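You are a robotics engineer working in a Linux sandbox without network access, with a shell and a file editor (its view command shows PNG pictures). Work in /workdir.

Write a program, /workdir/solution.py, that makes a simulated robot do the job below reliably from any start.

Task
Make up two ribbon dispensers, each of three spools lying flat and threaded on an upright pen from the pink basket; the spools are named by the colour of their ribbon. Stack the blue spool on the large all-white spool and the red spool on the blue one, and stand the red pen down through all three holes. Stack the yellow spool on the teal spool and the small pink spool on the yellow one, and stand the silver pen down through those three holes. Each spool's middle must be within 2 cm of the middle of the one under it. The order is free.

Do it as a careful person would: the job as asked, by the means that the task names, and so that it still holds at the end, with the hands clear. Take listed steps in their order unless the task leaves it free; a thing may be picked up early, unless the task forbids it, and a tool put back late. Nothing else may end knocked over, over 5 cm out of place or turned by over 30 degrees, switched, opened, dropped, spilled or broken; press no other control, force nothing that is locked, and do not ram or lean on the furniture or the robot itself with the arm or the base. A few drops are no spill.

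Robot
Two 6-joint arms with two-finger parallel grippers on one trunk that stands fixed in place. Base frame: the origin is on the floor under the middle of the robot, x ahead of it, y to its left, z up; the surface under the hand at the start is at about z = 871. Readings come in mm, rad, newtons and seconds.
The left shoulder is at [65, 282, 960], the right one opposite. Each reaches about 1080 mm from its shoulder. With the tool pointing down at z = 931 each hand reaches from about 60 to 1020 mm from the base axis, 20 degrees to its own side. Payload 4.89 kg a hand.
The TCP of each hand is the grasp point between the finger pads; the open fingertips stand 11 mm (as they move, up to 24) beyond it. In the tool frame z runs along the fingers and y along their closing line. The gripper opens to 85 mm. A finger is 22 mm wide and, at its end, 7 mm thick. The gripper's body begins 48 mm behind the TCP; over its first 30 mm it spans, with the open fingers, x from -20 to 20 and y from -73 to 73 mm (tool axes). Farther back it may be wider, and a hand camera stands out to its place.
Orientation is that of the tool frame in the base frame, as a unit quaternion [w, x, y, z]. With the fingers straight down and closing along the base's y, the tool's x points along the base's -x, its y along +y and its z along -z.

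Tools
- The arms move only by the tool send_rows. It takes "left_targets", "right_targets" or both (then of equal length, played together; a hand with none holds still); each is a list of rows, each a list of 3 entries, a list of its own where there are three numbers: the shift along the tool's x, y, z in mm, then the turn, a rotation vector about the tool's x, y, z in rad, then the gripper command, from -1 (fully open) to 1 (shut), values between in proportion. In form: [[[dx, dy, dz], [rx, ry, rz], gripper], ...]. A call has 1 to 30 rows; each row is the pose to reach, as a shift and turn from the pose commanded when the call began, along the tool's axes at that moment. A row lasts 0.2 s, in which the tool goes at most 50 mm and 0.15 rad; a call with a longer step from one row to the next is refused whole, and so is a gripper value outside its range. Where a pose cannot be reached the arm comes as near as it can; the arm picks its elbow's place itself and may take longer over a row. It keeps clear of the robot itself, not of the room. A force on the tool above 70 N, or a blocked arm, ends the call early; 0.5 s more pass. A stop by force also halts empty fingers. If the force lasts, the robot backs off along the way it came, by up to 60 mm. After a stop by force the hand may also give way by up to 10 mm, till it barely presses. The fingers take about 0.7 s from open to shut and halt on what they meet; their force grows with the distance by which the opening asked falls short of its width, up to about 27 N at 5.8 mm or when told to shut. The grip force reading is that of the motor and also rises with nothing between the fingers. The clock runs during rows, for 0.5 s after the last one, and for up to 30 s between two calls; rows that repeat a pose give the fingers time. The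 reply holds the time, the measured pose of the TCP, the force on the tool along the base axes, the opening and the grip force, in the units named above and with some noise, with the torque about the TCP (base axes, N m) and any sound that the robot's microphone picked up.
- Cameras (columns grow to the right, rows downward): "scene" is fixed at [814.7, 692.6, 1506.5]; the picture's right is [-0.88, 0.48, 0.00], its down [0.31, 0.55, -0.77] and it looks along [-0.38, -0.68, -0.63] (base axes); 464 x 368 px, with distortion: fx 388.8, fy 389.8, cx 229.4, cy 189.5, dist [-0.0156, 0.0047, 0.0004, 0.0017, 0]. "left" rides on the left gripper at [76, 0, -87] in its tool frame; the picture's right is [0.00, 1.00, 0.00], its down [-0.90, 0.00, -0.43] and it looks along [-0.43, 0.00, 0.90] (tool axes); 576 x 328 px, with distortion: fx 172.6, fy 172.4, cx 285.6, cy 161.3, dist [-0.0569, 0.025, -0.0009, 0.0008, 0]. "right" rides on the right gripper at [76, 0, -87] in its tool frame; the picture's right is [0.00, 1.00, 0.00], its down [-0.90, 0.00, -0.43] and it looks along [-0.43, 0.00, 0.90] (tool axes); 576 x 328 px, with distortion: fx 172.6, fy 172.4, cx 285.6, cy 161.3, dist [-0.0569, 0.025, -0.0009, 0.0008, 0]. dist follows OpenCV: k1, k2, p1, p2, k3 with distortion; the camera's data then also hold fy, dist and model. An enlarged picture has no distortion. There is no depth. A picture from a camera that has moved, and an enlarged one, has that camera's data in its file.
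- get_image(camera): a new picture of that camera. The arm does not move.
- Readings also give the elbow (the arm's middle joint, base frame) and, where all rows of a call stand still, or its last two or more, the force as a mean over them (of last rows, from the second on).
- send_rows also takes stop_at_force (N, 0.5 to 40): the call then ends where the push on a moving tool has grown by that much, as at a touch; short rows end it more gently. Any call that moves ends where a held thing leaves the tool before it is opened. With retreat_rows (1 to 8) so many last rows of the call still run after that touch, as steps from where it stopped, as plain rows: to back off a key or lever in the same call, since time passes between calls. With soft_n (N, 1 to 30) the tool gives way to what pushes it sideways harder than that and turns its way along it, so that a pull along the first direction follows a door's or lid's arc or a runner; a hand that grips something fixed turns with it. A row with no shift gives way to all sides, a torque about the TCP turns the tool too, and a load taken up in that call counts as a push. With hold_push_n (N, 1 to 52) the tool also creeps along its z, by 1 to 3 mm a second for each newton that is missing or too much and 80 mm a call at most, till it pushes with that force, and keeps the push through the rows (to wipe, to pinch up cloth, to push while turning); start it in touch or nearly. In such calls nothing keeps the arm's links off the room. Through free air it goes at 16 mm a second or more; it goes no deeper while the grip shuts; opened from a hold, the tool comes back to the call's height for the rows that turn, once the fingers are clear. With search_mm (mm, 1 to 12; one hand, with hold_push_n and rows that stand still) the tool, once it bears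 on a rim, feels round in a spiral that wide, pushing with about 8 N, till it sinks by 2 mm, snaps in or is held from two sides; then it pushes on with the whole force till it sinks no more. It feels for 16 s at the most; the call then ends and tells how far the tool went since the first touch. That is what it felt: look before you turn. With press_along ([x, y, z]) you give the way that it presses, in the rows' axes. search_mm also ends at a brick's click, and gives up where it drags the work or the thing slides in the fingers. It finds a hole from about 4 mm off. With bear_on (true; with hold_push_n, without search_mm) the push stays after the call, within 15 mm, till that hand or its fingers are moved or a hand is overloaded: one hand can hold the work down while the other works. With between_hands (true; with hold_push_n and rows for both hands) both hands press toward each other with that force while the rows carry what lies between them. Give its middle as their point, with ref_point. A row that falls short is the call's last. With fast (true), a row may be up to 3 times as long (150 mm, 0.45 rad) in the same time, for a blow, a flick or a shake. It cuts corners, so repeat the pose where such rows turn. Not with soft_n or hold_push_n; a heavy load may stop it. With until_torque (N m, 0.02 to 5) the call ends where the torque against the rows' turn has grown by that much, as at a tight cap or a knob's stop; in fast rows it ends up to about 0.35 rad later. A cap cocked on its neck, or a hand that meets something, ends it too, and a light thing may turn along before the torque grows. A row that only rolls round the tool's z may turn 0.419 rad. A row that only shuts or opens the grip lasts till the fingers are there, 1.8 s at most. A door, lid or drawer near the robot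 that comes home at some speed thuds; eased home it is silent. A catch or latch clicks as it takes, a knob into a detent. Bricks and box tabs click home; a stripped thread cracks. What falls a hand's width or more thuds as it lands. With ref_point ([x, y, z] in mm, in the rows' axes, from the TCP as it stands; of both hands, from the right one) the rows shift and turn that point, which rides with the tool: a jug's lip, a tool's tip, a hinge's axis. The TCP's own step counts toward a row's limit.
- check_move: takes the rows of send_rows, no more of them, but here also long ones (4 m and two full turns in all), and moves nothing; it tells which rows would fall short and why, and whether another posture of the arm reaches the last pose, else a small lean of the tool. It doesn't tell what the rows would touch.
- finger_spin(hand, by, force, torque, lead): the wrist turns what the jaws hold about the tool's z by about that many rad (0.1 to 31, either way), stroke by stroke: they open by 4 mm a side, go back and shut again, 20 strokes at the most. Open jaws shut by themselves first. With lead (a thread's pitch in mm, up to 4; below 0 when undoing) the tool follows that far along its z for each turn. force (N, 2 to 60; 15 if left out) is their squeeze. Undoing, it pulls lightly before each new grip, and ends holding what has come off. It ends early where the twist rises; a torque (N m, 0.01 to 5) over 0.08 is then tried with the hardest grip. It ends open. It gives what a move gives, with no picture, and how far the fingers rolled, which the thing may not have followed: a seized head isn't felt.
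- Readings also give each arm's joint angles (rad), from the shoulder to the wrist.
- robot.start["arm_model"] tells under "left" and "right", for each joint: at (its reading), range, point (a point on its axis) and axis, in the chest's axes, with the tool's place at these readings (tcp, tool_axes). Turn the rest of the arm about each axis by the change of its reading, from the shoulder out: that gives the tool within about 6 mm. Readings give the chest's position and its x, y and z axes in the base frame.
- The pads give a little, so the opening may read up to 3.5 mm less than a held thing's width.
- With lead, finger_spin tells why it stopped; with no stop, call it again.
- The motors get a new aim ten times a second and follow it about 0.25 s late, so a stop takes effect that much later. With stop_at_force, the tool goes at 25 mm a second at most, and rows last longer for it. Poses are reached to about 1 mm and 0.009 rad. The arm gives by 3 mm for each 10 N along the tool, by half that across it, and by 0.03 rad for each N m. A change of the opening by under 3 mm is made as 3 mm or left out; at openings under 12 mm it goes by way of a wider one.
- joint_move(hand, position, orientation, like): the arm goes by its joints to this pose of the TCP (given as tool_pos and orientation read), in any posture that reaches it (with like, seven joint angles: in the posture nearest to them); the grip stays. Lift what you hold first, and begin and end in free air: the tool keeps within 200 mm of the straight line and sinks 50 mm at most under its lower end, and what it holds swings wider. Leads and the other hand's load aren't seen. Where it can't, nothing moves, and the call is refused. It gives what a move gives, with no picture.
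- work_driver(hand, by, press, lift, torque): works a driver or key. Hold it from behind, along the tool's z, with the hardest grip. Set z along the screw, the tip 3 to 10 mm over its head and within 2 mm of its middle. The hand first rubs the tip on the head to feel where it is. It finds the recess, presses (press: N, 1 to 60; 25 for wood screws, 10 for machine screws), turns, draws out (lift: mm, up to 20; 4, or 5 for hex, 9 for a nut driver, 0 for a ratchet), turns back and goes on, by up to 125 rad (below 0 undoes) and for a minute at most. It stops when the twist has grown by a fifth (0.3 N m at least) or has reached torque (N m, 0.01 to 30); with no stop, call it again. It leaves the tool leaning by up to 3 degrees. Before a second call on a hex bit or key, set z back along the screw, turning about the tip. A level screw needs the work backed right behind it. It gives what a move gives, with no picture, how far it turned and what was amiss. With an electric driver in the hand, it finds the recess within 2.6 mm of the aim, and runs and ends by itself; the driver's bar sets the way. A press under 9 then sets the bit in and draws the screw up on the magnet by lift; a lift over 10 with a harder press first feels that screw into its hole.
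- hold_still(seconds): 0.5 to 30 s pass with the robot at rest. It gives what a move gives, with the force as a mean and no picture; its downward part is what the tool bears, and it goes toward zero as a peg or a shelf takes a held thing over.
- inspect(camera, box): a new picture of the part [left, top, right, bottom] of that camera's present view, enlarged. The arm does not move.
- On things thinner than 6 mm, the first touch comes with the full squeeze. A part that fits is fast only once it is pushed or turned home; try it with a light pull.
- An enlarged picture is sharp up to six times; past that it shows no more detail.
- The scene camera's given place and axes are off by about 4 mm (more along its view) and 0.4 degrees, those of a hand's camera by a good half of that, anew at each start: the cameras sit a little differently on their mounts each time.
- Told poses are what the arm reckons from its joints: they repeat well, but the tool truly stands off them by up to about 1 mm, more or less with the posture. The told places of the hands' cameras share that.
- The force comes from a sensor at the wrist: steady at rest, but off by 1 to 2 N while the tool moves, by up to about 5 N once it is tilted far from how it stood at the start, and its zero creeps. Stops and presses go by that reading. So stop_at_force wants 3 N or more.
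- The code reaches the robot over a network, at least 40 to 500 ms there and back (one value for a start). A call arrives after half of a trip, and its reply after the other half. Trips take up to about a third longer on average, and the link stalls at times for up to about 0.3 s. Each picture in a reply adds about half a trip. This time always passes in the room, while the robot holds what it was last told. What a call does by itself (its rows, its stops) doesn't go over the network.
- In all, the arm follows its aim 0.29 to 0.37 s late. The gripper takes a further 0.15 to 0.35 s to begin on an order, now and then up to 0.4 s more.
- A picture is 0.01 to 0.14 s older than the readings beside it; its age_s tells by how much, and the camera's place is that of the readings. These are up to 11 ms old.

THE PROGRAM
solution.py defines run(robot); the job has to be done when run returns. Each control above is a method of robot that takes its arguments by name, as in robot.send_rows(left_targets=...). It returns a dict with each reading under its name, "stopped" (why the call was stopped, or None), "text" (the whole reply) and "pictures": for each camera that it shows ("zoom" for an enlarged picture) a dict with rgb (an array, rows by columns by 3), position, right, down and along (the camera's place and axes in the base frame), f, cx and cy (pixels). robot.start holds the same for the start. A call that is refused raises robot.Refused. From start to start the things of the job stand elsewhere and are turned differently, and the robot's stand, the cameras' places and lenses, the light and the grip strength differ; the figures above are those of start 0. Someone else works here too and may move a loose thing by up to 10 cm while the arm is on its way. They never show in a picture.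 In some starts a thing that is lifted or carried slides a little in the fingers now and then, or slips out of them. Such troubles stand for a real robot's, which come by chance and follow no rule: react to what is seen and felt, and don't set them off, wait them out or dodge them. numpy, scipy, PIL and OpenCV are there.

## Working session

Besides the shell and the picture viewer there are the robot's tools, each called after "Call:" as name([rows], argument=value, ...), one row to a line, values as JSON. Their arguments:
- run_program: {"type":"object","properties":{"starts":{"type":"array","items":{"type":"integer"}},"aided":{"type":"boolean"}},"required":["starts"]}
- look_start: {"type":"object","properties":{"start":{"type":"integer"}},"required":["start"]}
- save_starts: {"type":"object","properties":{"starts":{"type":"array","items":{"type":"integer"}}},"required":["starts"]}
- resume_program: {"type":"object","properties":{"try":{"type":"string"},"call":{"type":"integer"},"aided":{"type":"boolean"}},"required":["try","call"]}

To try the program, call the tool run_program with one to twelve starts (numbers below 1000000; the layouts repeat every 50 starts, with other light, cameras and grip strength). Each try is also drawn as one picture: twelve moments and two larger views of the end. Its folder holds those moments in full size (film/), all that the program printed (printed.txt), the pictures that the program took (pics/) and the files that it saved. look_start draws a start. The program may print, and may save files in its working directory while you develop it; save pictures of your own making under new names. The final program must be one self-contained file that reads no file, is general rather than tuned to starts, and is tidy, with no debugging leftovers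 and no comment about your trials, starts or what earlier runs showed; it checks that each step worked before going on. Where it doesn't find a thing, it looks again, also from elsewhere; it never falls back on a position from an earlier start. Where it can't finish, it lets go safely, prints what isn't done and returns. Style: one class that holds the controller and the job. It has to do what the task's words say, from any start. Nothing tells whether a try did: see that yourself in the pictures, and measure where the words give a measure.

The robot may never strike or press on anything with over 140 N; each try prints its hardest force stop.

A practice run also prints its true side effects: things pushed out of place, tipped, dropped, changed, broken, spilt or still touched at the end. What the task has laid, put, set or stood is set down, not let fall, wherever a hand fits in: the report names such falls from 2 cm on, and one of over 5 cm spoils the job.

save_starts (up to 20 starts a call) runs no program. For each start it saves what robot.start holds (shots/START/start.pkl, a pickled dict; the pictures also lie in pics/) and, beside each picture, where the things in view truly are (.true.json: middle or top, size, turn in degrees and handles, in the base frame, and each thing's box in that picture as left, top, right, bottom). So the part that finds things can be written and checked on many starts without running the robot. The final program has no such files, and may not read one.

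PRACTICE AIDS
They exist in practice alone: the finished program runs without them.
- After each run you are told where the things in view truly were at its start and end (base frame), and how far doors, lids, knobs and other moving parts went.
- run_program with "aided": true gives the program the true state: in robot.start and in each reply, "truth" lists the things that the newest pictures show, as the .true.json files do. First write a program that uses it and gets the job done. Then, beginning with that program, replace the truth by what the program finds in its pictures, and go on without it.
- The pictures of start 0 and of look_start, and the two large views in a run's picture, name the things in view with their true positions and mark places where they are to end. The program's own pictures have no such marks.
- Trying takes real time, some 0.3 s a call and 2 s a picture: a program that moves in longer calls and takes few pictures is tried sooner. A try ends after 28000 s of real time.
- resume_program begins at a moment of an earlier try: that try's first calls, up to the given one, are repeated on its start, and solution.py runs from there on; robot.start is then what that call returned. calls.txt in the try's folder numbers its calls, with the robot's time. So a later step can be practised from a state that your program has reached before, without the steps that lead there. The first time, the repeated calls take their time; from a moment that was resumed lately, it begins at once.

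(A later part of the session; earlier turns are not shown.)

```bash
                                self.carry_height(pause, goal, diameter / 2))
            if not self.move(LEFT, (p + max(high - source[2], 5) * Z, R),
                             pose_for(at_height(pause, high)), pace=25):
                return False
            p, R = self.pose(LEFT)
            view = self.look(LEFT, (p + R @ face + goal) / 2, 115)
            held = self.spot(view, name, p + R @ face, 12, R @ facing, tilt_free=True, depth=14)
            if held:
                face, facing = R.T @ (held[0] - p), R.T @ held[1]
            if base:
                if not (self.track(view, base, 12) or self.track(self.look(LEFT), base, 130)):
                    return False
                if apart(self.top[base], goal) > 15:
                    return False
                goal = self.top[base] + height * Z
            if not self.move(LEFT, pose_for(at_height(goal, high)), pace=20):
                return False
            if not self.move(LEFT, pose_for(goal + 6 * Z), pace=10, touch=5):
                return False
            return self.set_down(-12) and self.holds(LEFT, diameter)
        finally:
            p, R = self.aim[LEFT]
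            self.top[name], self.normal[name] = p + R @ face, R @ facing

    def set_down(self, by):
        """Lower the left hand by up to so much; say whether its load came to rest."""
        return not self.shift(LEFT, by * Z, touch=4)

    def transfer(self, name, base=None, place=None):
        """Move a spool onto another one or onto a bare place, and see where it has ended."""
        diameter, height, _ = SPOOLS[name]
        goal = (self.top[base] if base else place) + height * Z
        yaw = self.pick_spool(name, goal)
        if yaw is None:
            return
        source = self.top[name]
        home_yaw = heading(self.aim[LEFT][1][:, 1]) - 90
        arrived = self.put_spool(name, base, goal, yaw)
        if not arrived and self.holds(LEFT, diameter):
            self.put_spool(name, None, source, (home_yaw + 180) % 360 - 180)
        self.let_go(name)
        self.normal[name] = Z
        if not self.track(self.look(LEFT, self.top[name], 75), name, 15, tilt_free=True):
            self.locate(name, self.top[name])
        if base and not arrived and not self.covering(base):
            self.locate(base, self.top[base])

    def bare_place(self, name):
        """Of the places where spools lay, the one with the most room for this spool."""
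        return max(self.places, key=lambda place: min(
            apart(place, top) - SPOOLS[other][0] / 2
            for other, top in self.top.items() if other != name))

    def stack(self, name, base):
        """See to it that a spool lies squarely on another."""
        for attempt in range(8):
            if self.lies_on(name, base, 3 + 0.4 * attempt):
                return
            in_the_way = [other for other in self.covering(name) + self.covering(base)
                          if other != name]
            if in_the_way:
                other = max(in_the_way, key=lambda spool: self.top[spool][2])
                self.transfer(other, place=self.bare_place(other))
            else:
                self.transfer(name, base)
        if not self.lies_on(name, base, 6):
            raise RuntimeError(f'the {name} spool would not lie on the {base} one')

    # ---------------------------------------------------------------- pens in the basket

    def find_basket(self):
        near = np.array([690, -260, BASKET_RIM])
        for towards, elevation in ((-40, 65), (-85, 55), (-10, 70)):
            view = self.look_from(RIGHT, near, towards, elevation, 380, 190)
            score, *basket = self.spot_basket(view, near, 170)
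            if score > 0.2:
                self.basket = basket
                return
        raise RuntimeError('the basket was not found')

    def find_in_basket(self, pen):
        """The foot and the direction of a pen that stands in the basket, or None."""
        self.opening[RIGHT] = 85
        if self.basket is None:
            self.find_basket()
        for ways in (((-15, 42), (-60, 42), (-110, 42)), ((-100, 55), (-45, 60), (-20, 52))):
            middle = at_height(self.basket[0], BASKET_RIM + 35) + 20 * X
            views = [self.look_from(RIGHT, middle, *way, 290, 105) for way in ways]
            score, *basket = max((self.spot_basket(view, self.basket[0], 40) for view in views),
                                 key=lambda match: match[0])
            if score < 0.2:
                self.find_basket()
                continue
            self.basket = basket
            cells = self.cells()[:, None, None]
            frame = turn(Z, basket[1]).T
            rims = cells + (square(15, 3) @ frame).reshape(-1, 1, 3) + (BASKET_RIM - BASKET_WAIST) * Z
            feet = cells + (square(14.1, 2.8) @ frame).reshape(-1, 3) + (BASKET_FLOOR - BASKET_WAIST) * Z
            rims, feet = (v.reshape(-1, 3) for v in np.broadcast_arrays(rims, feet))
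            ups = (rims - feet) / np.linalg.norm(rims - feet, axis=1, keepdims=True)
            score, a, b = self.best_bar(views, pen, rims, feet + (PENS[pen] - 8) * ups)
            if score > 0.4:
                up = unit(b - a)
                return a - up * (a[2] - BASKET_FLOOR - PEN_RADIUS * np.hypot(*up[:2])) / up[2], up
        return None

    def cells(self):
        middle, yaw = self.basket
        return BASKET_CELLS @ turn(Z, yaw).T + at_height(middle, BASKET_WAIST)

    @staticmethod
    def pinch_pose(top, up, waist):
        """A pose and an opening with which the right hand nips the very top of a leaning pen."""
        if -150 < heading(up) < -25:
            # It leans into the far corner: the hand keeps to the open side with its fingers wide,
            # and they draw the pen out as they shut, in a plane that holds its waist.
            width, nip = 62, top - 14 * up
            poses = []
            for roll in np.arange(4, 26, 0.5):
                R = down(-104, 14) @ turn(X, roll)
                aside = max(0, 14 * up @ R[:, 1]) + 9.5 - width / 2
                poses.append((nip + R @ [0, aside, 2 - fingertip(width)], R))
            p, R = min(poses, key=lambda pose: abs((pose[0] - waist) @ pose[1][:, 1]))
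            return p, R, width, unit(nip - R[:, 1] * ((nip - p) @ R[:, 1]) - waist)
        # It leans on what stands behind it: only the fingers' corners go past its middle.
        R = swing(Z, up) @ down(np.clip(-0.5 * heading(up), -30, 10), 21)
        past = unit(R[:, 2] - up * (R[:, 2] @ up))
        return top - 17 * up + 5 * past - R @ [-11, 0, fingertip(9)], R, 22, up

    def lean_over(self, pen, foot, up):
        """With the right hand, lean a pen in its cell towards the left hand."""
        top = foot + PENS[pen] * up
        waist = foot + up * (BASKET_WAIST - foot[2]) / up[2]
        p, R, self.opening[RIGHT], held = self.pinch_pose(top, up, waist)
        self.must_move(RIGHT, (p + [-20, 70, 70], R), (p - 40 * R[:, 2], R))
        error = self.sideways_error(RIGHT, pen, top - 70 * up, top - 5 * up)
        if error is not None and self.move(RIGHT, (p + error - 30 * R[:, 2], R), (p + error, R),
                                           touch=5):
            self.grip(RIGHT, 0)
            if self.holds(RIGHT, 9):
                cell = min(self.cells(), key=lambda middle: apart(middle, waist))
                way = []
                for part, lift in ((0.1, 10), (0.25, 14), (0.5, 14), (0.75, 12), (1, 2)):
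                    direction = unit(held + (leaning(15, 105) - held) * part)
                    pivot = waist + (cell - waist) * min(1, 2 * part) + error + lift * direction
                    Q = swing(held, direction)
                    way.append((pivot + Q @ (p - waist), Q @ R))
                self.move(RIGHT, *way, pace=10)
            self.grip(RIGHT, 25 if self.holds(RIGHT, 9) else 35)
        self.back_out(RIGHT, 45)
        self.shift(RIGHT, np.array([-15, 40, 50]))

    def draw_from_basket(self, pen):
        """Get a pen into the left hand; give its tip and its direction in the tool frame."""
        self.rest(LEFT)
        for _ in range(5):
            found = self.find_in_basket(pen)
            if not found:
                self.rest(RIGHT)
                self.fallen[pen] = self.basket[0]
                return None
            foot, up = found
            lean = np.degrees(np.arcsin(up @ leaning(90, LEFT_APPROACH + 180)))
            if lean > 11:
                break
            self.lean_over(pen, foot, up)
        else:
            raise RuntimeError(f'the {pen} would not lean towards the left hand')
        self.rest(RIGHT)
        top = foot + PENS[pen] * up
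        R = swing(Z, up) @ down(LEFT_APPROACH, np.clip(58 - lean, 27, 42))
        p = top - PEN_STUB * up - (fingertip(9) - 13) * R[:, 2]
        self.opening[LEFT] = 30
        ready = p - 100 * R[:, 2]
        self.must_move(LEFT, (at_height(ready + 80 * Y, 1130), R), (ready, R), (p - 45 * R[:, 2], R))
        error = self.sideways_error(LEFT, pen, foot + 75 * up, top - 15 * up)
        if error is not None and self.move(LEFT, (p + error - 35 * R[:, 2], R), (p + error, R),
                                           touch=5):
            self.grip(LEFT, 0)
            if self.holds(LEFT, 9):
                hold = R.T @ (foot - p), R.T @ up
                clear = at_height(self.basket[0] + 10 * (X + Y), TABLE + 118)
                if self.move(LEFT, (p + error + 72 * up, R), pace=12):
                    self.move(LEFT, self.upright(hold, LEFT_APPROACH, clear), pace=20)
                return hold
            self.grip(LEFT, 30)
        self.back_out(LEFT, 70)
        return None

    # ---------------------------------------------------------------- threading

    @staticmethod
    def upright(hold, yaw, tip):
        """The pose in which the held pen stands upright with its tip at a point."""
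        own_tip, own_up = hold
        R = down(yaw, np.degrees(np.arctan2(-own_up[0], -own_up[2])))
        R = swing(R @ own_up, Z) @ R
        return tip - R @ own_tip, R

    def threading_yaw(self, hold, hole):
        options = []
        for yaw in range(-70, 21, 10):
            room = min(self.clearance(LEFT, *self.upright(hold, yaw, at_height(hole, z)), 35, hole)
                       for z in (TABLE, hole[2] + 25))
            options.append((room - 0.05 * abs(yaw + 25), yaw))
        room, yaw = max(options)
        if room < -10:
            raise RuntimeError('there is no room for the hand over the stack')
        return yaw

    def sight_pen(self, pen, spool, hold, side):
        """Measure the held pen against the hole under it, from the hand and from the side."""
        hole = self.top[spool]
        views = [self.look(LEFT, hole + 45 * Z, 75)]
        if not self.track(views[0], spool, 12):
            return None
        hole = self.top[spool]
        views.append(self.look_from(RIGHT, hole + 60 * Z, side, 30, 280, 105))
        seen = self.spot(views[1], spool, hole, 12, depth=14)
        if seen:
            ray = seen[0] - views[1].origin
            views[1].origin += hole - views[1].origin - unit(ray) * ((hole - views[1].origin) @ unit(ray))
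        p, R = self.pose(LEFT)
        tip, up = p + R @ hold[0], R @ hold[1]
        free = PENS[pen] - PEN_STUB
        score, a, b = self.bar_near(views, pen, tip + 18 * up, tip + (free - 25) * up, 36, 8)
        if score < 0.3:
            return None
        return R.T @ (a - 18 * unit(b - a) - p), R.T @ unit(b - a)

    def thread(self, pen, hold):
        """Stand the held pen down through its stack. It is let go only once it is on the table."""
        spool = DISPENSERS[pen][-1]
        for attempt in range(8):
            hole = self.top[spool]
            yaw = self.threading_yaw(hold, hole)
            p, R = self.aim[LEFT]
            tip = p + R @ hold[0]
            high = max(hole[2] + 24, self.carry_height(tip, hole, 0))
            way = [(p + max(0, high - tip[2]) * Z, R), self.upright(hold, yaw, at_height(hole, high)),
                   self.upright(hold, yaw, hole + 24 * Z)]
            self.move(LEFT, *way, pace=25)
            if not self.holds(LEFT, 9):
                break
            seen = self.sight_pen(pen, spool, hold, max(yaw + 75, 30))
            if seen is None:
                self.track(self.look(LEFT), spool, 130)
                continue
            hold, hole = seen, self.top[spool]
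            p, R = self.pose(LEFT)
            if apart(p + R @ hold[0], hole) > 4 or angle_between(R @ hold[1], Z) > 3:
                continue
            over = self.upright(hold, yaw, hole + 20 * Z)
            if self.move(LEFT, over, pace=10):
                self.move(LEFT, (over[0] - (hole[2] + 32 - TABLE) * Z, over[1]), pace=10, touch=4)
            if not self.holds(LEFT, 9):
                break
            p, R = self.pose(LEFT)
            if (p + R @ hold[0])[2] < TABLE + 18:
                self.grip(LEFT, 30)
                self.back_out(LEFT, 60)
                break
            self.move(LEFT, over, pace=10)
        self.rest(RIGHT)
        if self.holds(LEFT, 9):
            self.lay_pen(LEFT, pen, hold)
        else:
            p, R = self.aim[LEFT]
            self.fallen[pen] = p + R @ hold[0]
            self.grip(LEFT, 85)
            self.standing[pen] = at_height(self.top[spool], TABLE)
            self.check(pen)

    def check(self, pen):
        """Look whether a dispenser stands complete, and keep what is seen."""
        spool = DISPENSERS[pen][-1]
        views = []
        for towards in (-70, 10):
            views.append(self.look_from(LEFT, self.top[spool] + 30 * Z, towards, 48, 290, 90))
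            self.track(views[-1], spool, 25)
        hole = self.top[spool]
        score, a, b = self.bar_near(views, pen, hole + 6 * Z,
                                    at_height(hole, TABLE + PENS[pen] - 8), 10, 30)
        up = unit(b - a)
        if score > 0.3 and angle_between(up, Z) < 18 and apart(a, hole) < 0.15 * SPOOLS[spool][0] + 2:
            self.standing[pen] = at_height(hole, TABLE)
            self.fallen.pop(pen, None)
        else:
            self.standing.pop(pen, None)
            self.fallen.setdefault(pen, hole)

    # ---------------------------------------------------------------- pens that lie

    def lay_pen(self, hand, pen, hold):
        raise RuntimeError('todo')

    def pick_up_pen(self, pen):
        raise RuntimeError('todo')

    # ---------------------------------------------------------------- the job

    def stacked(self, pen):
        base, middle, top = DISPENSERS[pen]
        return self.lies_on(middle, base, 10) and self.lies_on(top, middle, 10)

    def work(self):
        self.survey()
        for _ in range(3):
            for layer in (1, 2):
                for pen, spools in DISPENSERS.items():
                    if pen not in self.standing:
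                        self.stack(spools[layer], spools[layer - 1])
            for pen in DISPENSERS:
                for _ in range(5):
                    if pen in self.standing or not self.stacked(pen):
                        break
                    hold = self.pick_up_pen(pen) if pen in self.fallen else self.draw_from_basket(pen)
                    if hold:
                        self.thread(pen, hold)
            for pen in list(self.standing)[:-1]:
                self.check(pen)
            if len(self.standing) == len(DISPENSERS):
                break

    def finish(self):
        for hand in ARM_BASE:
            self.rest(hand)

    def run(self):
        try:
            self.work()
        except (RuntimeError, self.robot.Refused) as trouble:
            print('Stopped:', trouble)
        self.finish()
        for pen, spools in DISPENSERS.items():
            if pen not in self.standing:
                print(f'Not done: the dispenser of the {", ".join(spools)} spools and the {pen}.')


def run(robot):
    DispenserMaker(robot).run()
E
cat > dev/dbg.py <<'E'


# ======== development wrapper ========
import pickle, time, traceback, builtins
np.set_printoptions(precision=1,suppress=True,linewidth=220)
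LOG=[]; PICS=[]; TRUE={}
def log(*a,show=False):
    t=' '.join(str(x) for x in a).replace('array','').replace('np.float64','').replace('\n',' '); LOG.append(t)
    if show: builtins.print(t[:200])
def truth_of(r):
    T={}
    for t in r.get('truth') or []:
        if t['name']=='ribbon spool': T[[n for n,v in SPOOLS.items() if v[:2]==(t['size'][0],t['size'][2])][0]]=t
        elif t['name']=='pen': T['red pen' if t['size'][2]==150 else 'silver pen']=t
        else: T[t['name']]=t
    return T
class Tap:
    def __init__(s,robot): s.r=robot; s.start=robot.start; s.Refused=robot.Refused; s.n=0; s.t=0; s.ctx=[]; s.note(robot.start); s.snaps={}
    def note(s,r):
        for k,t in truth_of(r).items():
            if k in TRUE and np.linalg.norm(np.array(t['centre'])-TRUE[k]['centre'])>1.5: log('      TRUE',k,TRUE[k]['centre'],'->',t['centre'],'tilt',t['tilt'],'yaw',t['yaw'])
            TRUE[k]=t
    def __getattr__(s,name):
        def call(**k):
            r=getattr(s.r,name)(**k); s.n+=1; s.t=r.get('time_s',s.t)
            if name=='send_rows':
                h='left' if 'left_targets' in k else 'right'
                extra=[l for l in r['text'].split('\n') if l and not l.startswith(('left','right','chest','time_s','stopped','truth'))]
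                st=(r['stopped'] or '')[:110]
                log(f"#{s.n} {s.t:.1f} {h[0]}",r[h+'_tool_pos'],'F',r[h+'_ft_force'],'w',r[h+'_grip_width'],'rows',len(k[h+'_targets']),k.get('stop_at_force',''),st,extra or '',show=bool(extra) or (bool(st) and 'as was asked' not in st))
            else:
                P=r['pictures']; PICS.append(dict(n=s.n,ctx='/'.join(s.ctx),cam=k['camera'],pic=P.get('zoom') or P[k['camera']],zoom='zoom' in P,T=truth_of(r),mount=s.job.mount[k['camera']].copy(),pose=s.job.pose(k['camera'])))
                log(f"#{s.n} {s.t:.1f} pic {len(PICS)-1}",k['camera'],k.get('box','')); s.note(r)
            return r
        return call
def trace(name,quiet=False,after=None):
    f=getattr(DispenserMaker,name); static=isinstance(DispenserMaker.__dict__[name],staticmethod)
    def short(a): return [x for x in a if isinstance(x,(str,int,float)) or (isinstance(x,np.ndarray) and x.size<4)]
    def g(self,*a,**k):
        tap=self.robot
        if not quiet:
            log('>'*(len(tap.ctx)+1),name,*short(a)); tap.ctx.append(name+''.join(' '+x for x in a if isinstance(x,str)))
            tap.snaps.setdefault(tap.n,pickle.dumps({k:v for k,v in self.__dict__.items() if k not in('robot',)}))
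        try: r=f(*a,**k) if static else f(self,*a,**k)
        finally:
            if not quiet: tap.ctx.pop()
        if r is not None or quiet or after:
            with np.printoptions(precision=2): log('   =',name,*(short(a) if quiet else []),'->',r,after(self,a,r) if after else '')
        return r
    setattr(DispenserMaker,name,g)
def _spool(self,a,r):
    n=a[1]; return (n,self.top[n],'ERR',self.top[n]-self.normal[n]*SPOOLS[n][1]/2-TRUE[n]['centre']) if n in TRUE else (n,self.top[n])
def _pen(self,a,r):
    if r is None or a[0] not in TRUE: return ''
    t=TRUE[a[0]]; return 'ERR',r[0]+r[1]*PENS[a[0]]/2-t['centre'],'tilt %.1f'%angle_between(r[1],Z),t['tilt'],'az %.0f'%heading(r[1])
def _held(self,a,r):
    if r is None: return 'NONE'
    p,R=self.pose(LEFT); tip,up=p+R@r[0],R@r[1]; return 'tip-hole',tip-self.top[a[1]],_pen(self,a,(tip,up))
for n in('survey','locate','pick_spool','put_spool','transfer','stack','find_basket','lean_over','draw_from_basket','thread','lay_pen','pick_up_pen','finish'): trace(n)
trace('check',after=lambda s,a,r:list(s.standing)); trace('find_in_basket',after=_pen); trace('sight_pen',after=_held)
trace('calibrate',True,lambda s,a,r:[m*([1]*3+[300]*3) for m in s.mount.values()]+[(n,s.top[n][:2]-TRUE[n]['centre'][:2]) for n in s.top if n in TRUE])
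for n in('plan_transfer','fit_face','best_bar','sideways_error','spot_basket','threading_yaw'): trace(n,True)
trace('note_spool',True,_spool)
def run(robot):
    tap=Tap(robot); job=tap.job=DispenserMaker(tap); t0=time.time()
    try: job.run()
    except Exception: log(traceback.format_exc()[-900:]); builtins.print(traceback.format_exc()[-900:])
    finally:
        log('end calls',tap.n,'pics',len(PICS),'sim %.0f'%tap.t,'standing',list(job.standing),{k:sum(('> '+k+' ') in l for l in LOG) for k in('transfer','locate','lean_over','sight_pen','pick_up_pen')},show=True)
        pickle.dump(PICS,open('pics.pkl','wb')); open('log.txt','w').write('\n'.join(LOG))
E
cat > dev/mk.sh <<'E'
#!/bin/sh
cd /workdir && cat dev/main.py dev/dbg.py > solution.py && python -c "import ast;ast.parse(open('solution.py').read())" && echo built
E
chmod +x dev/mk.sh; dev/mk.sh; python -c "import scipy;print(scipy.__version__)"
```

```text
built
1.16.1
```

```bash
cd /workdir && ls && ls dev && wc -l dev/main.py && sed -n 1,420p dev/main.py
```

```text
dev
pics
runs
shots
solution.py
start0
tmp
aided.py
base.py
clear.py
clear2.py
clear3.py
clear4.py
data.py
dbg.py
e1.py
e2.py
e3.py
geo.py
kin.py
main.py
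mk.sh
opt1.py
opt2.py
opt3.py
opt4.py
opt5.py
vis.py
1064 dev/main.py
"""Make up two ribbon dispensers: three stacked spools each, with a pen stood through them.

The left hand stacks the spools and threads the pens. The right hand leans each pen out of its
corner of the basket towards the left hand, and lends its camera for a side view of the held pen.
Lengths are in mm and angles in degrees; a pose is a TCP position with a rotation matrix.
"""
from itertools import permutations
from types import SimpleNamespace

import cv2
import numpy as np
from scipy.optimize import least_squares
from scipy.spatial.transform import Rotation

LEFT, RIGHT = 'left', 'right'
X, Y, Z = np.eye(3)
TABLE = 871.0

# The things of the job: spools (diameter, height, colour of the face), pens (length), basket.
SPOOLS = {'teal': (72, 45, 'white'), 'yellow': (62, 20, 'yellow'), 'pink': (48, 24, 'white'),
          'white': (76, 50, 'white'), 'blue': (84, 20, 'blue'), 'red': (84, 14, 'red')}
PENS = {'silver pen': 170, 'red pen': 150}
DISPENSERS = {'silver pen': ('teal', 'yellow', 'pink'), 'red pen': ('white', 'blue', 'red')}
PEN_RADIUS = 3.8
PEN_STUB = 24  # what stands out of the left hand's grip
BASKET_FLOOR, BASKET_WAIST, BASKET_RIM = TABLE + 3, TABLE + 31, TABLE + 57
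BASKET_CELLS = np.array([[x, y, 0] for x in (-17.5, 17.5) for y in (-34, 0, 34)])

# Colours as ranges of log(red / green) and log(green / blue), and a least log brightness.
COLOURS = {'white': (-0.1, 0.26, -0.05, 0.42, 3.9), 'yellow': (-0.1, 0.42, 0.55, 2, 3.4),
           'red': (0.45, 2, -0.15, 0.48, 3.4), 'blue': (-0.6, 0, -0.8, -0.09, 3.4),
           'basket': (0.15, 0.6, -0.05, 0.32, 3.4), 'red pen': (0.52, 2, -0.2, 0.45, 3.5),
           'silver pen': (-0.15, 0.2, -0.15, 0.3, 3.9)}

# The robot: where a hand's camera sits in the tool frame, and where the arms are mounted.
EYE = np.array([75.7, 0, -86.7])
EYE_AXES = np.array([[0, 1, 0], [-0.902, 0, -0.432], [-0.432, 0, 0.902]])
EYE_PITCH = 25.6
ARM_BASE = {LEFT: np.array([60, 420, 960.0]), RIGHT: np.array([60, -420, 960.0])}
REST = {LEFT: np.array([480, 400, 1180.0]), RIGHT: np.array([410, -285, 1230.0])}
LEFT_APPROACH = -50  # the heading on which the left hand comes to the basket


def unit(v):
    return np.asarray(v, float) / np.linalg.norm(v)


def turn(axis, angle):
    return Rotation.from_rotvec(np.asarray(axis) * np.radians(angle)).as_matrix()


def angle_between(a, b):
    return np.degrees(np.arctan2(np.linalg.norm(np.cross(a, b)), a @ b))


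def swing(a, b):
    """The least rotation that takes direction a to direction b."""
    axis = np.cross(a, b)
    return turn(axis / (np.linalg.norm(axis) + 1e-12), angle_between(a, b))


def heading(v):
    return np.degrees(np.arctan2(v[1], v[0]))


def leaning(tilt, towards):
    """The upward direction that is tilted towards a heading."""
    return turn(Z, towards) @ turn(Y, tilt) @ Z


def down(yaw=0.0, tilt=0.0):
    """The tool pointing down and tilted towards the heading yaw, with its camera behind it."""
    return turn(Z, yaw) @ turn(Y, -tilt) @ np.diag([-1.0, 1, -1])


def apart(a, b):
    """The level distance between points."""
    return np.linalg.norm((np.asarray(a) - b)[..., :2], axis=-1)


def at_height(p, z):
    return np.array([p[0], p[1], z])


def square(half, step):
    """A grid of points round the origin in the plane z = 0."""
    ticks = np.arange(-int(half / step), int(half / step) + 1) * float(step)
    x, y = np.meshgrid(ticks, ticks)
    return np.dstack([x, y, 0 * x])


def fingertip(width):
    """How far the fingertips stand beyond the TCP at an opening."""
    return np.sqrt(57.15 ** 2 - (width / 2 - 5.7) ** 2) - 32.4


def hand_outline(width):
    """Points on the fingers, the camera and the gripper's body, in the tool frame."""
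    half, tip = width / 2, fingertip(width)
    profile = np.array([[11, half, tip], [11, half + 7, tip], [10, half + 14, tip - 6],
                        [10, half + 15, tip - 22], [19, half + 35, tip - 41], [19, 74, -70],
                        [39, 30, -102], [39, 30, -200]])
    edge = np.vstack([np.linspace(a, b, 6) for a, b in zip(profile, profile[1:])])
    boxes = [[x, y, -84] for x in (-53, 65, 82, 100) for y in (-16, 0, 16)]
    return np.vstack([edge * [x, y, 1] for x in (-1, 0, 1) for y in (-1, 1)] + [boxes])


def arm_shape(hand, p, R):
    """The arm's stretch (815 mm at most) at a pose, and points along its wrist."""
    side = 1 if hand == RIGHT else -1
    wrist = p - 242 * R[:, 2] - ARM_BASE[hand]
    plane = heading(wrist) - side * np.degrees(np.arcsin(134 / np.hypot(*wrist[:2])))
    inward = side * turn(Z, plane) @ Y
    knuckle = wrist + side * 100 * unit(np.cross(inward, R[:, 2]))
    forearm_end = knuckle - 127 * inward
    points = np.vstack([np.linspace(wrist, knuckle, 5), np.linspace(knuckle, forearm_end, 6)])
    return np.linalg.norm(forearm_end), points + ARM_BASE[hand]


def reachable(hand, p, R):
    roll = heading(turn(Z, -90 - heading(p - ARM_BASE[hand])) @ R[:, 1])
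    return arm_shape(hand, p, R)[0] < 800 and abs(roll) < 140


def coloured(pixels, name):
    a0, a1, b0, b1, least = COLOURS[name]
    a, b = pixels[..., 0] - pixels[..., 1], pixels[..., 1] - pixels[..., 2]
    return (a > a0) & (a < a1) & (b > b0) & (b < b1) & (pixels.max(-1) > least)


def edge_tensor(image):
    """The colour gradient as its two double-angle components and its energy."""
    gx, gy = cv2.Sobel(image, -1, 1, 0) / 8, cv2.Sobel(image, -1, 0, 1) / 8
    xx, yy = (gx * gx).sum(-1), (gy * gy).sum(-1)
    return xx - yy, 2 * (gx * gy).sum(-1), xx + yy


def correlate(image, kernel):
    return cv2.filter2D(image.astype(np.float32), -1, kernel.astype(np.float32),
                        borderType=cv2.BORDER_CONSTANT)


def project(view, points):
    q = (points - view.origin) @ view.axes.T
    depth = np.maximum(q[..., 2], 1e-3)
    x, y = q[..., 0] / depth, q[..., 1] / depth
    if view.distortion is not None:
        k1, k2, p1, p2 = view.distortion[:4]
        r = x * x + y * y
        k = 1 + k1 * r + k2 * r * r
        x, y = (x * k + 2 * p1 * x * y + p2 * (r + 2 * x * x),
                y * k + 2 * p2 * x * y + p1 * (r + 2 * y * y))
    return np.clip(np.stack([x, y], -1) * view.focal + view.middle, -9999, 9999)


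def sample(view, points):
    """The log colours at a 2-D array of points, and which of them lie in the picture."""
    uv = project(view, points).astype(np.float32)
    inside = ((uv > 1) & (uv < np.array(view.image.shape[1::-1]) - 2)).all(-1)
    return cv2.remap(view.image, uv, None, cv2.INTER_LINEAR,
                     borderMode=cv2.BORDER_REPLICATE), inside


class DispenserMaker:
    """The controller of the two arms, their cameras and the job."""

    def __init__(self, robot):
        self.robot = robot
        self.reading = robot.start
        self.lens = robot.start['pictures']
        self.aim = {hand: self.pose(hand) for hand in ARM_BASE}
        self.opening = {hand: 85.0 for hand in ARM_BASE}
        self.mount = {hand: np.zeros(6) for hand in ARM_BASE}  # each camera's shift and turn
        self.top = {}        # spool -> the middle of its upper face
        self.normal = {}     # spool -> the normal of that face
        self.places = []     # where the spools lay at first: bare table once they are gone
        self.basket = None   # its middle and its heading
        self.standing = {}   # pen -> its foot, once it stands in its stack
        self.fallen = {}     # pen -> where it left the hand
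        self.bad_grasps = []

    # ---------------------------------------------------------------- moving

    def pose(self, hand):
        w, x, y, z = self.reading[hand + '_orientation']
        return (np.array(self.reading[hand + '_tool_pos'], float),
                Rotation.from_quat([x, y, z, w]).as_matrix())

    def send(self, hand, poses, **limits):
        p0, R0 = self.aim[hand]
        command = float(np.clip(1 - self.opening[hand] / 42.5, -1, 1))
        rows = [[(R0.T @ (p - p0)).tolist(), Rotation.from_matrix(R0.T @ R).as_rotvec().tolist(),
                 command] for p, R in poses]
        self.reading = self.robot.send_rows(**{hand + '_targets': rows}, **limits)

    def move(self, hand, *poses, pace=40, touch=None):
        """Go through the poses, at pace mm a row; say whether the last one was reached."""
        p0, R0 = self.aim[hand]
        path = []
        for p, R in poses:
            twist = Rotation.from_matrix(R0.T @ R)
            rows = 1 + int(max(np.linalg.norm(p - p0) / pace,
                               twist.magnitude() / min(0.14, pace / 200)))
            path += [(p0 + (p - p0) * part, R0 @ (twist ** part).as_matrix())
                     for part in np.arange(1, rows + 1) / rows]
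            p0, R0 = p, R
        limits = {'stop_at_force': touch} if touch else {}
        if not touch:
            path += path[-1:] * 2
        for first in range(0, len(path), 30):
            part = path[first:first + 30]
            self.send(hand, part, **limits)
            (p, R), (goal, goal_R) = self.pose(hand), part[-1]
            if self.reading['stopped'] or np.linalg.norm(p - goal) > 8:
                self.aim[hand] = p, R
                return False
            half_way = (Rotation.from_matrix(goal_R.T @ R) ** 0.5).as_matrix()
            self.aim[hand] = (p + goal) / 2, goal_R @ half_way
        return True

    def must_move(self, hand, *poses, **options):
        if not self.move(hand, *poses, **options):
            raise RuntimeError(f'the {hand} hand was held up on its way')

    def shift(self, hand, by, **options):
        p, R = self.aim[hand]
        return self.move(hand, (p + by, R), **options)

    def back_out(self, hand, by):
        self.shift(hand, -by * self.aim[hand][1][:, 2], pace=15)

    def rise(self, hand):
        """Lift the hand clear of everything that stands among the spools."""
        tops = [top[2] for top in self.top.values()]
        tops += [TABLE + PENS[pen] for pen in self.standing]
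        p, R = self.aim[hand]
        lowest = (hand_outline(self.opening[hand]) @ R[2]).min() + p[2]
        short = max(tops, default=TABLE + 100) + 50 - lowest
        if short > 3 and not self.shift(hand, short * Z):
            self.shift(hand, 30 * unit(at_height(ARM_BASE[hand] - p, 0)) + 20 * Z)

    def rest(self, hand):
        if np.linalg.norm(self.aim[hand][0] - REST[hand]) > 20:
            self.rise(hand)
            self.must_move(hand, (REST[hand], down()))

    def grip(self, hand, opening):
        self.opening[hand] = opening
        self.send(hand, [self.aim[hand]])
        return self.width(hand)

    def width(self, hand):
        return self.reading[hand + '_grip_width']

    def holds(self, hand, width):
        """Whether the shut fingers have a thing of about this width between them."""
        return self.opening[hand] == 0 and 0.9 * width - 3 < self.width(hand) < width + 3

    def clearance(self, hand, p, R, width, beside=None):
        """The room between the arm and the spools and pens, but for the stack beside it."""
        if not reachable(hand, p, R):
            return -100
        things = [(foot + PENS[pen] * Z, 15) for pen, foot in self.standing.items()]
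        for name, top in self.top.items():
            radius = SPOOLS[name][0] / 2
            if beside is None or apart(top, beside) > 20:
                things.append((top + radius * np.hypot(*self.normal[name][:2]) * Z, radius))
        room = 25
        for points, thick in ((hand_outline(width) @ R.T + p, 0), (arm_shape(hand, p, R)[1], 50)):
            for top, radius in things:
                gaps = np.maximum(apart(points, top) - radius, points[:, 2] - top[2])
                room = min(room, gaps.min() - thick)
        return room

    def carry_height(self, a, b, radius):
        """The least height for the underside of a load that is carried from a to b."""
        way = np.linspace(a, b, 40)
        height = TABLE + 35
        things = [(foot + PENS[pen] * Z, 15) for pen, foot in self.standing.items()]
        things += [(top, SPOOLS[name][0] / 2) for name, top in self.top.items()]
        for top, size in things:
            gap = apart(way, top).min() - size - radius
            if gap < 75:
                height = max(height, top[2] + (12 if gap < 25 else -15))
        return height

    # ---------------------------------------------------------------- seeing

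    def look(self, hand, at=None, half=None):
        """A view from the hand's camera; with at, enlarged on half mm to each side of it."""
        if at is None:
            picture = self.robot.get_image(camera=hand)['pictures'][hand]
        else:
            p, R = self.pose(hand)
            lens = self.lens[hand]
            x, y, depth = EYE_AXES @ (R.T @ (at - p) - EYE)
            middle = np.array([lens['cx'], lens['cy']]) + lens['f'] * np.array([x, y]) / depth
            size = np.array(lens['rgb'].shape[1::-1])
            reach = lens['f'] * half / abs(depth)
            box = np.r_[np.clip(middle - reach, 0, size - 30), np.clip(middle + reach, 30, size)]
            picture = self.robot.inspect(camera=hand, box=box.astype(int).tolist())
            picture = picture['pictures']['zoom']
        axes = np.array([picture['right'], picture['down'], picture['along']], float)
        return SimpleNamespace(
            hand=hand, image=np.log(picture['rgb'].astype(np.float32) + 8), pen_maps={},
            origin=picture['position'] + self.mount[hand][:3] @ axes,
            axes=Rotation.from_rotvec(self.mount[hand][3:]).as_matrix() @ axes,
            focal=np.array([picture['f'], picture.get('fy') or picture['f']]),
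            middle=np.array([picture['cx'], picture['cy']]) - 0.5, distortion=picture.get('dist'))

    def look_from(self, hand, at, towards, elevation, distance, half=None):
        """Go to where the camera sees a point from a direction, above the fingers, and look."""
        R = down(towards, 100 - elevation - EYE_PITCH)
        p = at + distance * leaning(90 - elevation, towards + 180) - R @ EYE
        while arm_shape(hand, p, R)[0] > 790:
            p = p + 10 * unit(at_height(ARM_BASE[hand] - p, 0))
        self.rise(hand)
        self.must_move(hand, (p, R))
        return self.look(hand, at if half else None, half)

    @staticmethod
    def face_scores(view, name, grid, step):
        """For each point of a plane grid, how much it looks like the middle of the spool's face."""
        diameter, _, colour = SPOOLS[name]
        pixels, inside = sample(view, grid)
        cos2, sin2, energy = edge_tensor(cv2.GaussianBlur(pixels, (0, 0), 0.8))
        x, y, _ = square(diameter / 2 + 3 * step, step).transpose(2, 0, 1)
        r = np.hypot(x, y) + 1e-6

        def circle(radius, faint):
            ring = np.exp(-1.5 * ((r - radius) / step) ** 2)
            ring, weight = ring / ring.sum() / r ** 2, inside / (energy + faint ** 2)
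            return np.clip(correlate(cos2 * weight, ring * (x * x - y * y))
                           + correlate(sin2 * weight, ring * 2 * x * y), 0, 1)

        band = (r > 0.15 * diameter + 2.5 * step) & (r < diameter / 2 - 2 * step)
        plain = inside & coloured(pixels, colour) & (energy < 0.04 ** 2)
        scores = (correlate(plain, band / band.sum()) * circle(0.15 * diameter, 0.05)
                  * (0.3 + 0.7 * circle(diameter / 2, 0.012)))
        if colour == 'white':
            hole = r < 0.15 * diameter - 0.7 * step
            darker = correlate(pixels.max(-1), band / band.sum() - hole / hole.sum())
            scores *= np.clip(darker / 0.6, 0, 1)
        return scores

    @staticmethod
    def circle_edges(view, middle, normal, radius, window, least):
        """The rays to the strongest colour step near a circle, on each of 60 radii."""
        outward = np.array([leaning(90, a) for a in range(0, 360, 6)]) @ swing(Z, normal).T
        pixel = max(np.linalg.norm(middle - view.origin) / view.focal[0], 0.25)
        count = int(3 * window / pixel) + 5
        offsets = np.arange(-count, count + 1) * pixel / 3
        spokes = middle + outward[:, None] * (radius + offsets)[:, None]
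        sideways = 0.7 * pixel * np.cross(outward, normal)[:, None]
        samples = [sample(view, spokes + k * sideways) for k in (-1, 0, 1)]
        colours = cv2.GaussianBlur(np.exp(sum(s[0] for s in samples) / 3), (9, 1), 1.5)
        steps = (colours[:, 6:] - colours[:, :-6]) / colours.mean(1, keepdims=True)
        steps = np.linalg.norm(steps, axis=-1)
        before, here, after, offsets = steps[:, :-2], steps[:, 1:-1], steps[:, 2:], offsets[4:-4]
        peaks = here * ((here >= before) & (here > after))
        best = (np.minimum(peaks, 0.4 + 0.1 * peaks) * np.exp(-(offsets / window) ** 2)).argmax(1)
        spoke = np.flatnonzero(samples[1][1].all(1) & (peaks[np.arange(60), best] > least))
        a, b, c = (v[spoke, best[spoke]] for v in (before, here, after))
        radii = radius + offsets[best[spoke]] + (a - c) / (a - 2 * b + c) * pixel / 6
        return middle + outward[spoke] * radii[:, None] - view.origin

    def fit_face(self, view, name, middle, normal, tilt_free):
        """Fit the hole and the rim: the face's middle, its normal and the share of edge found."""
        radii = np.array([0.148, 0.496]) * SPOOLS[name][0]
        frame = swing(Z, normal)
        stiffness = np.array([0.01, 0.01, 0.01] + [0.03 if tilt_free else 100] * 2 + [0.5])

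        def face(x):
            return middle + frame @ x[:3], frame @ unit([x[3] / 57, x[4] / 57, 1])

        def misses(x, rays):
            c, n = face(x)
            hits = [view.origin + r * ((c - view.origin) @ n / (r @ n))[:, None] for r in rays]
            return np.concatenate([np.linalg.norm(hit - c, axis=1) - radius
                                   for hit, radius in zip(hits, radii + [x[5], 0])])

        x = np.zeros(6)
        for window in (3, 2, 1.5, 1):
            rays = [self.circle_edges(view, *face(x), radius, window, least)
                    for radius, least in zip(radii, (0.12, 0.035))]
            x = least_squares(lambda x: np.r_[misses(x, rays), x * stiffness], x,
                              loss='cauchy', f_scale=0.3, max_nfev=30).x
        allowed = max(0.5, 0.5 * np.linalg.norm(middle - view.origin) / view.focal[0])
        return (*face(x), (np.abs(misses(x, rays)) < allowed).sum() / 120)

    def spot(self, view, name, near, reach, normal=Z, tilt_free=False, depth=9):
        """The middle and normal of a spool's face within reach of near, in that plane; or None."""
        step = 1.0 if reach < 30 else 1.5
        grid = square(reach + SPOOLS[name][0] / 2 + 5, step) @ swing(Z, normal).T + near
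        scores = self.face_scores(view, name, grid, step)
        scores[np.linalg.norm(grid - near, axis=-1) > reach] = 0
        for _ in range(3):
            if scores.max() < 0.2:
                break
            guess = grid[np.unravel_index(scores.argmax(), scores.shape)]
            middle, facing, share = self.fit_face(view, name, guess, normal, tilt_free)
            if share > 0.62 and abs((middle - near) @ normal) < depth:
                return middle, facing
            scores[np.linalg.norm(grid - guess, axis=-1) < 20] = 0
        return None

    def note_spool(self, view, name, middle, normal):
        """Keep a sighting; a level spool's height is that of what it lies on."""
        if angle_between(normal, Z) < 3:
            normal = Z
            levels = [TABLE] + [top[2] for other, top in self.top.items() if other != name]
            level = min(levels, key=lambda z: abs(z + SPOOLS[name][1] - middle[2]) - 4 * (z == TABLE))
            height = level + SPOOLS[name][1]
            if abs(height - middle[2]) < 9:
                ray = middle - view.origin
                middle = view.origin + ray * (height - view.origin[2]) / ray[2]
        old = self.top.get(name)
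        if old is not None and abs(old[2] - middle[2]) < 3 and apart(old, middle) > 40:
            for other, top in self.top.items():
                if apart(top, old) < 20 and top[2] < old[2] - 5:
```

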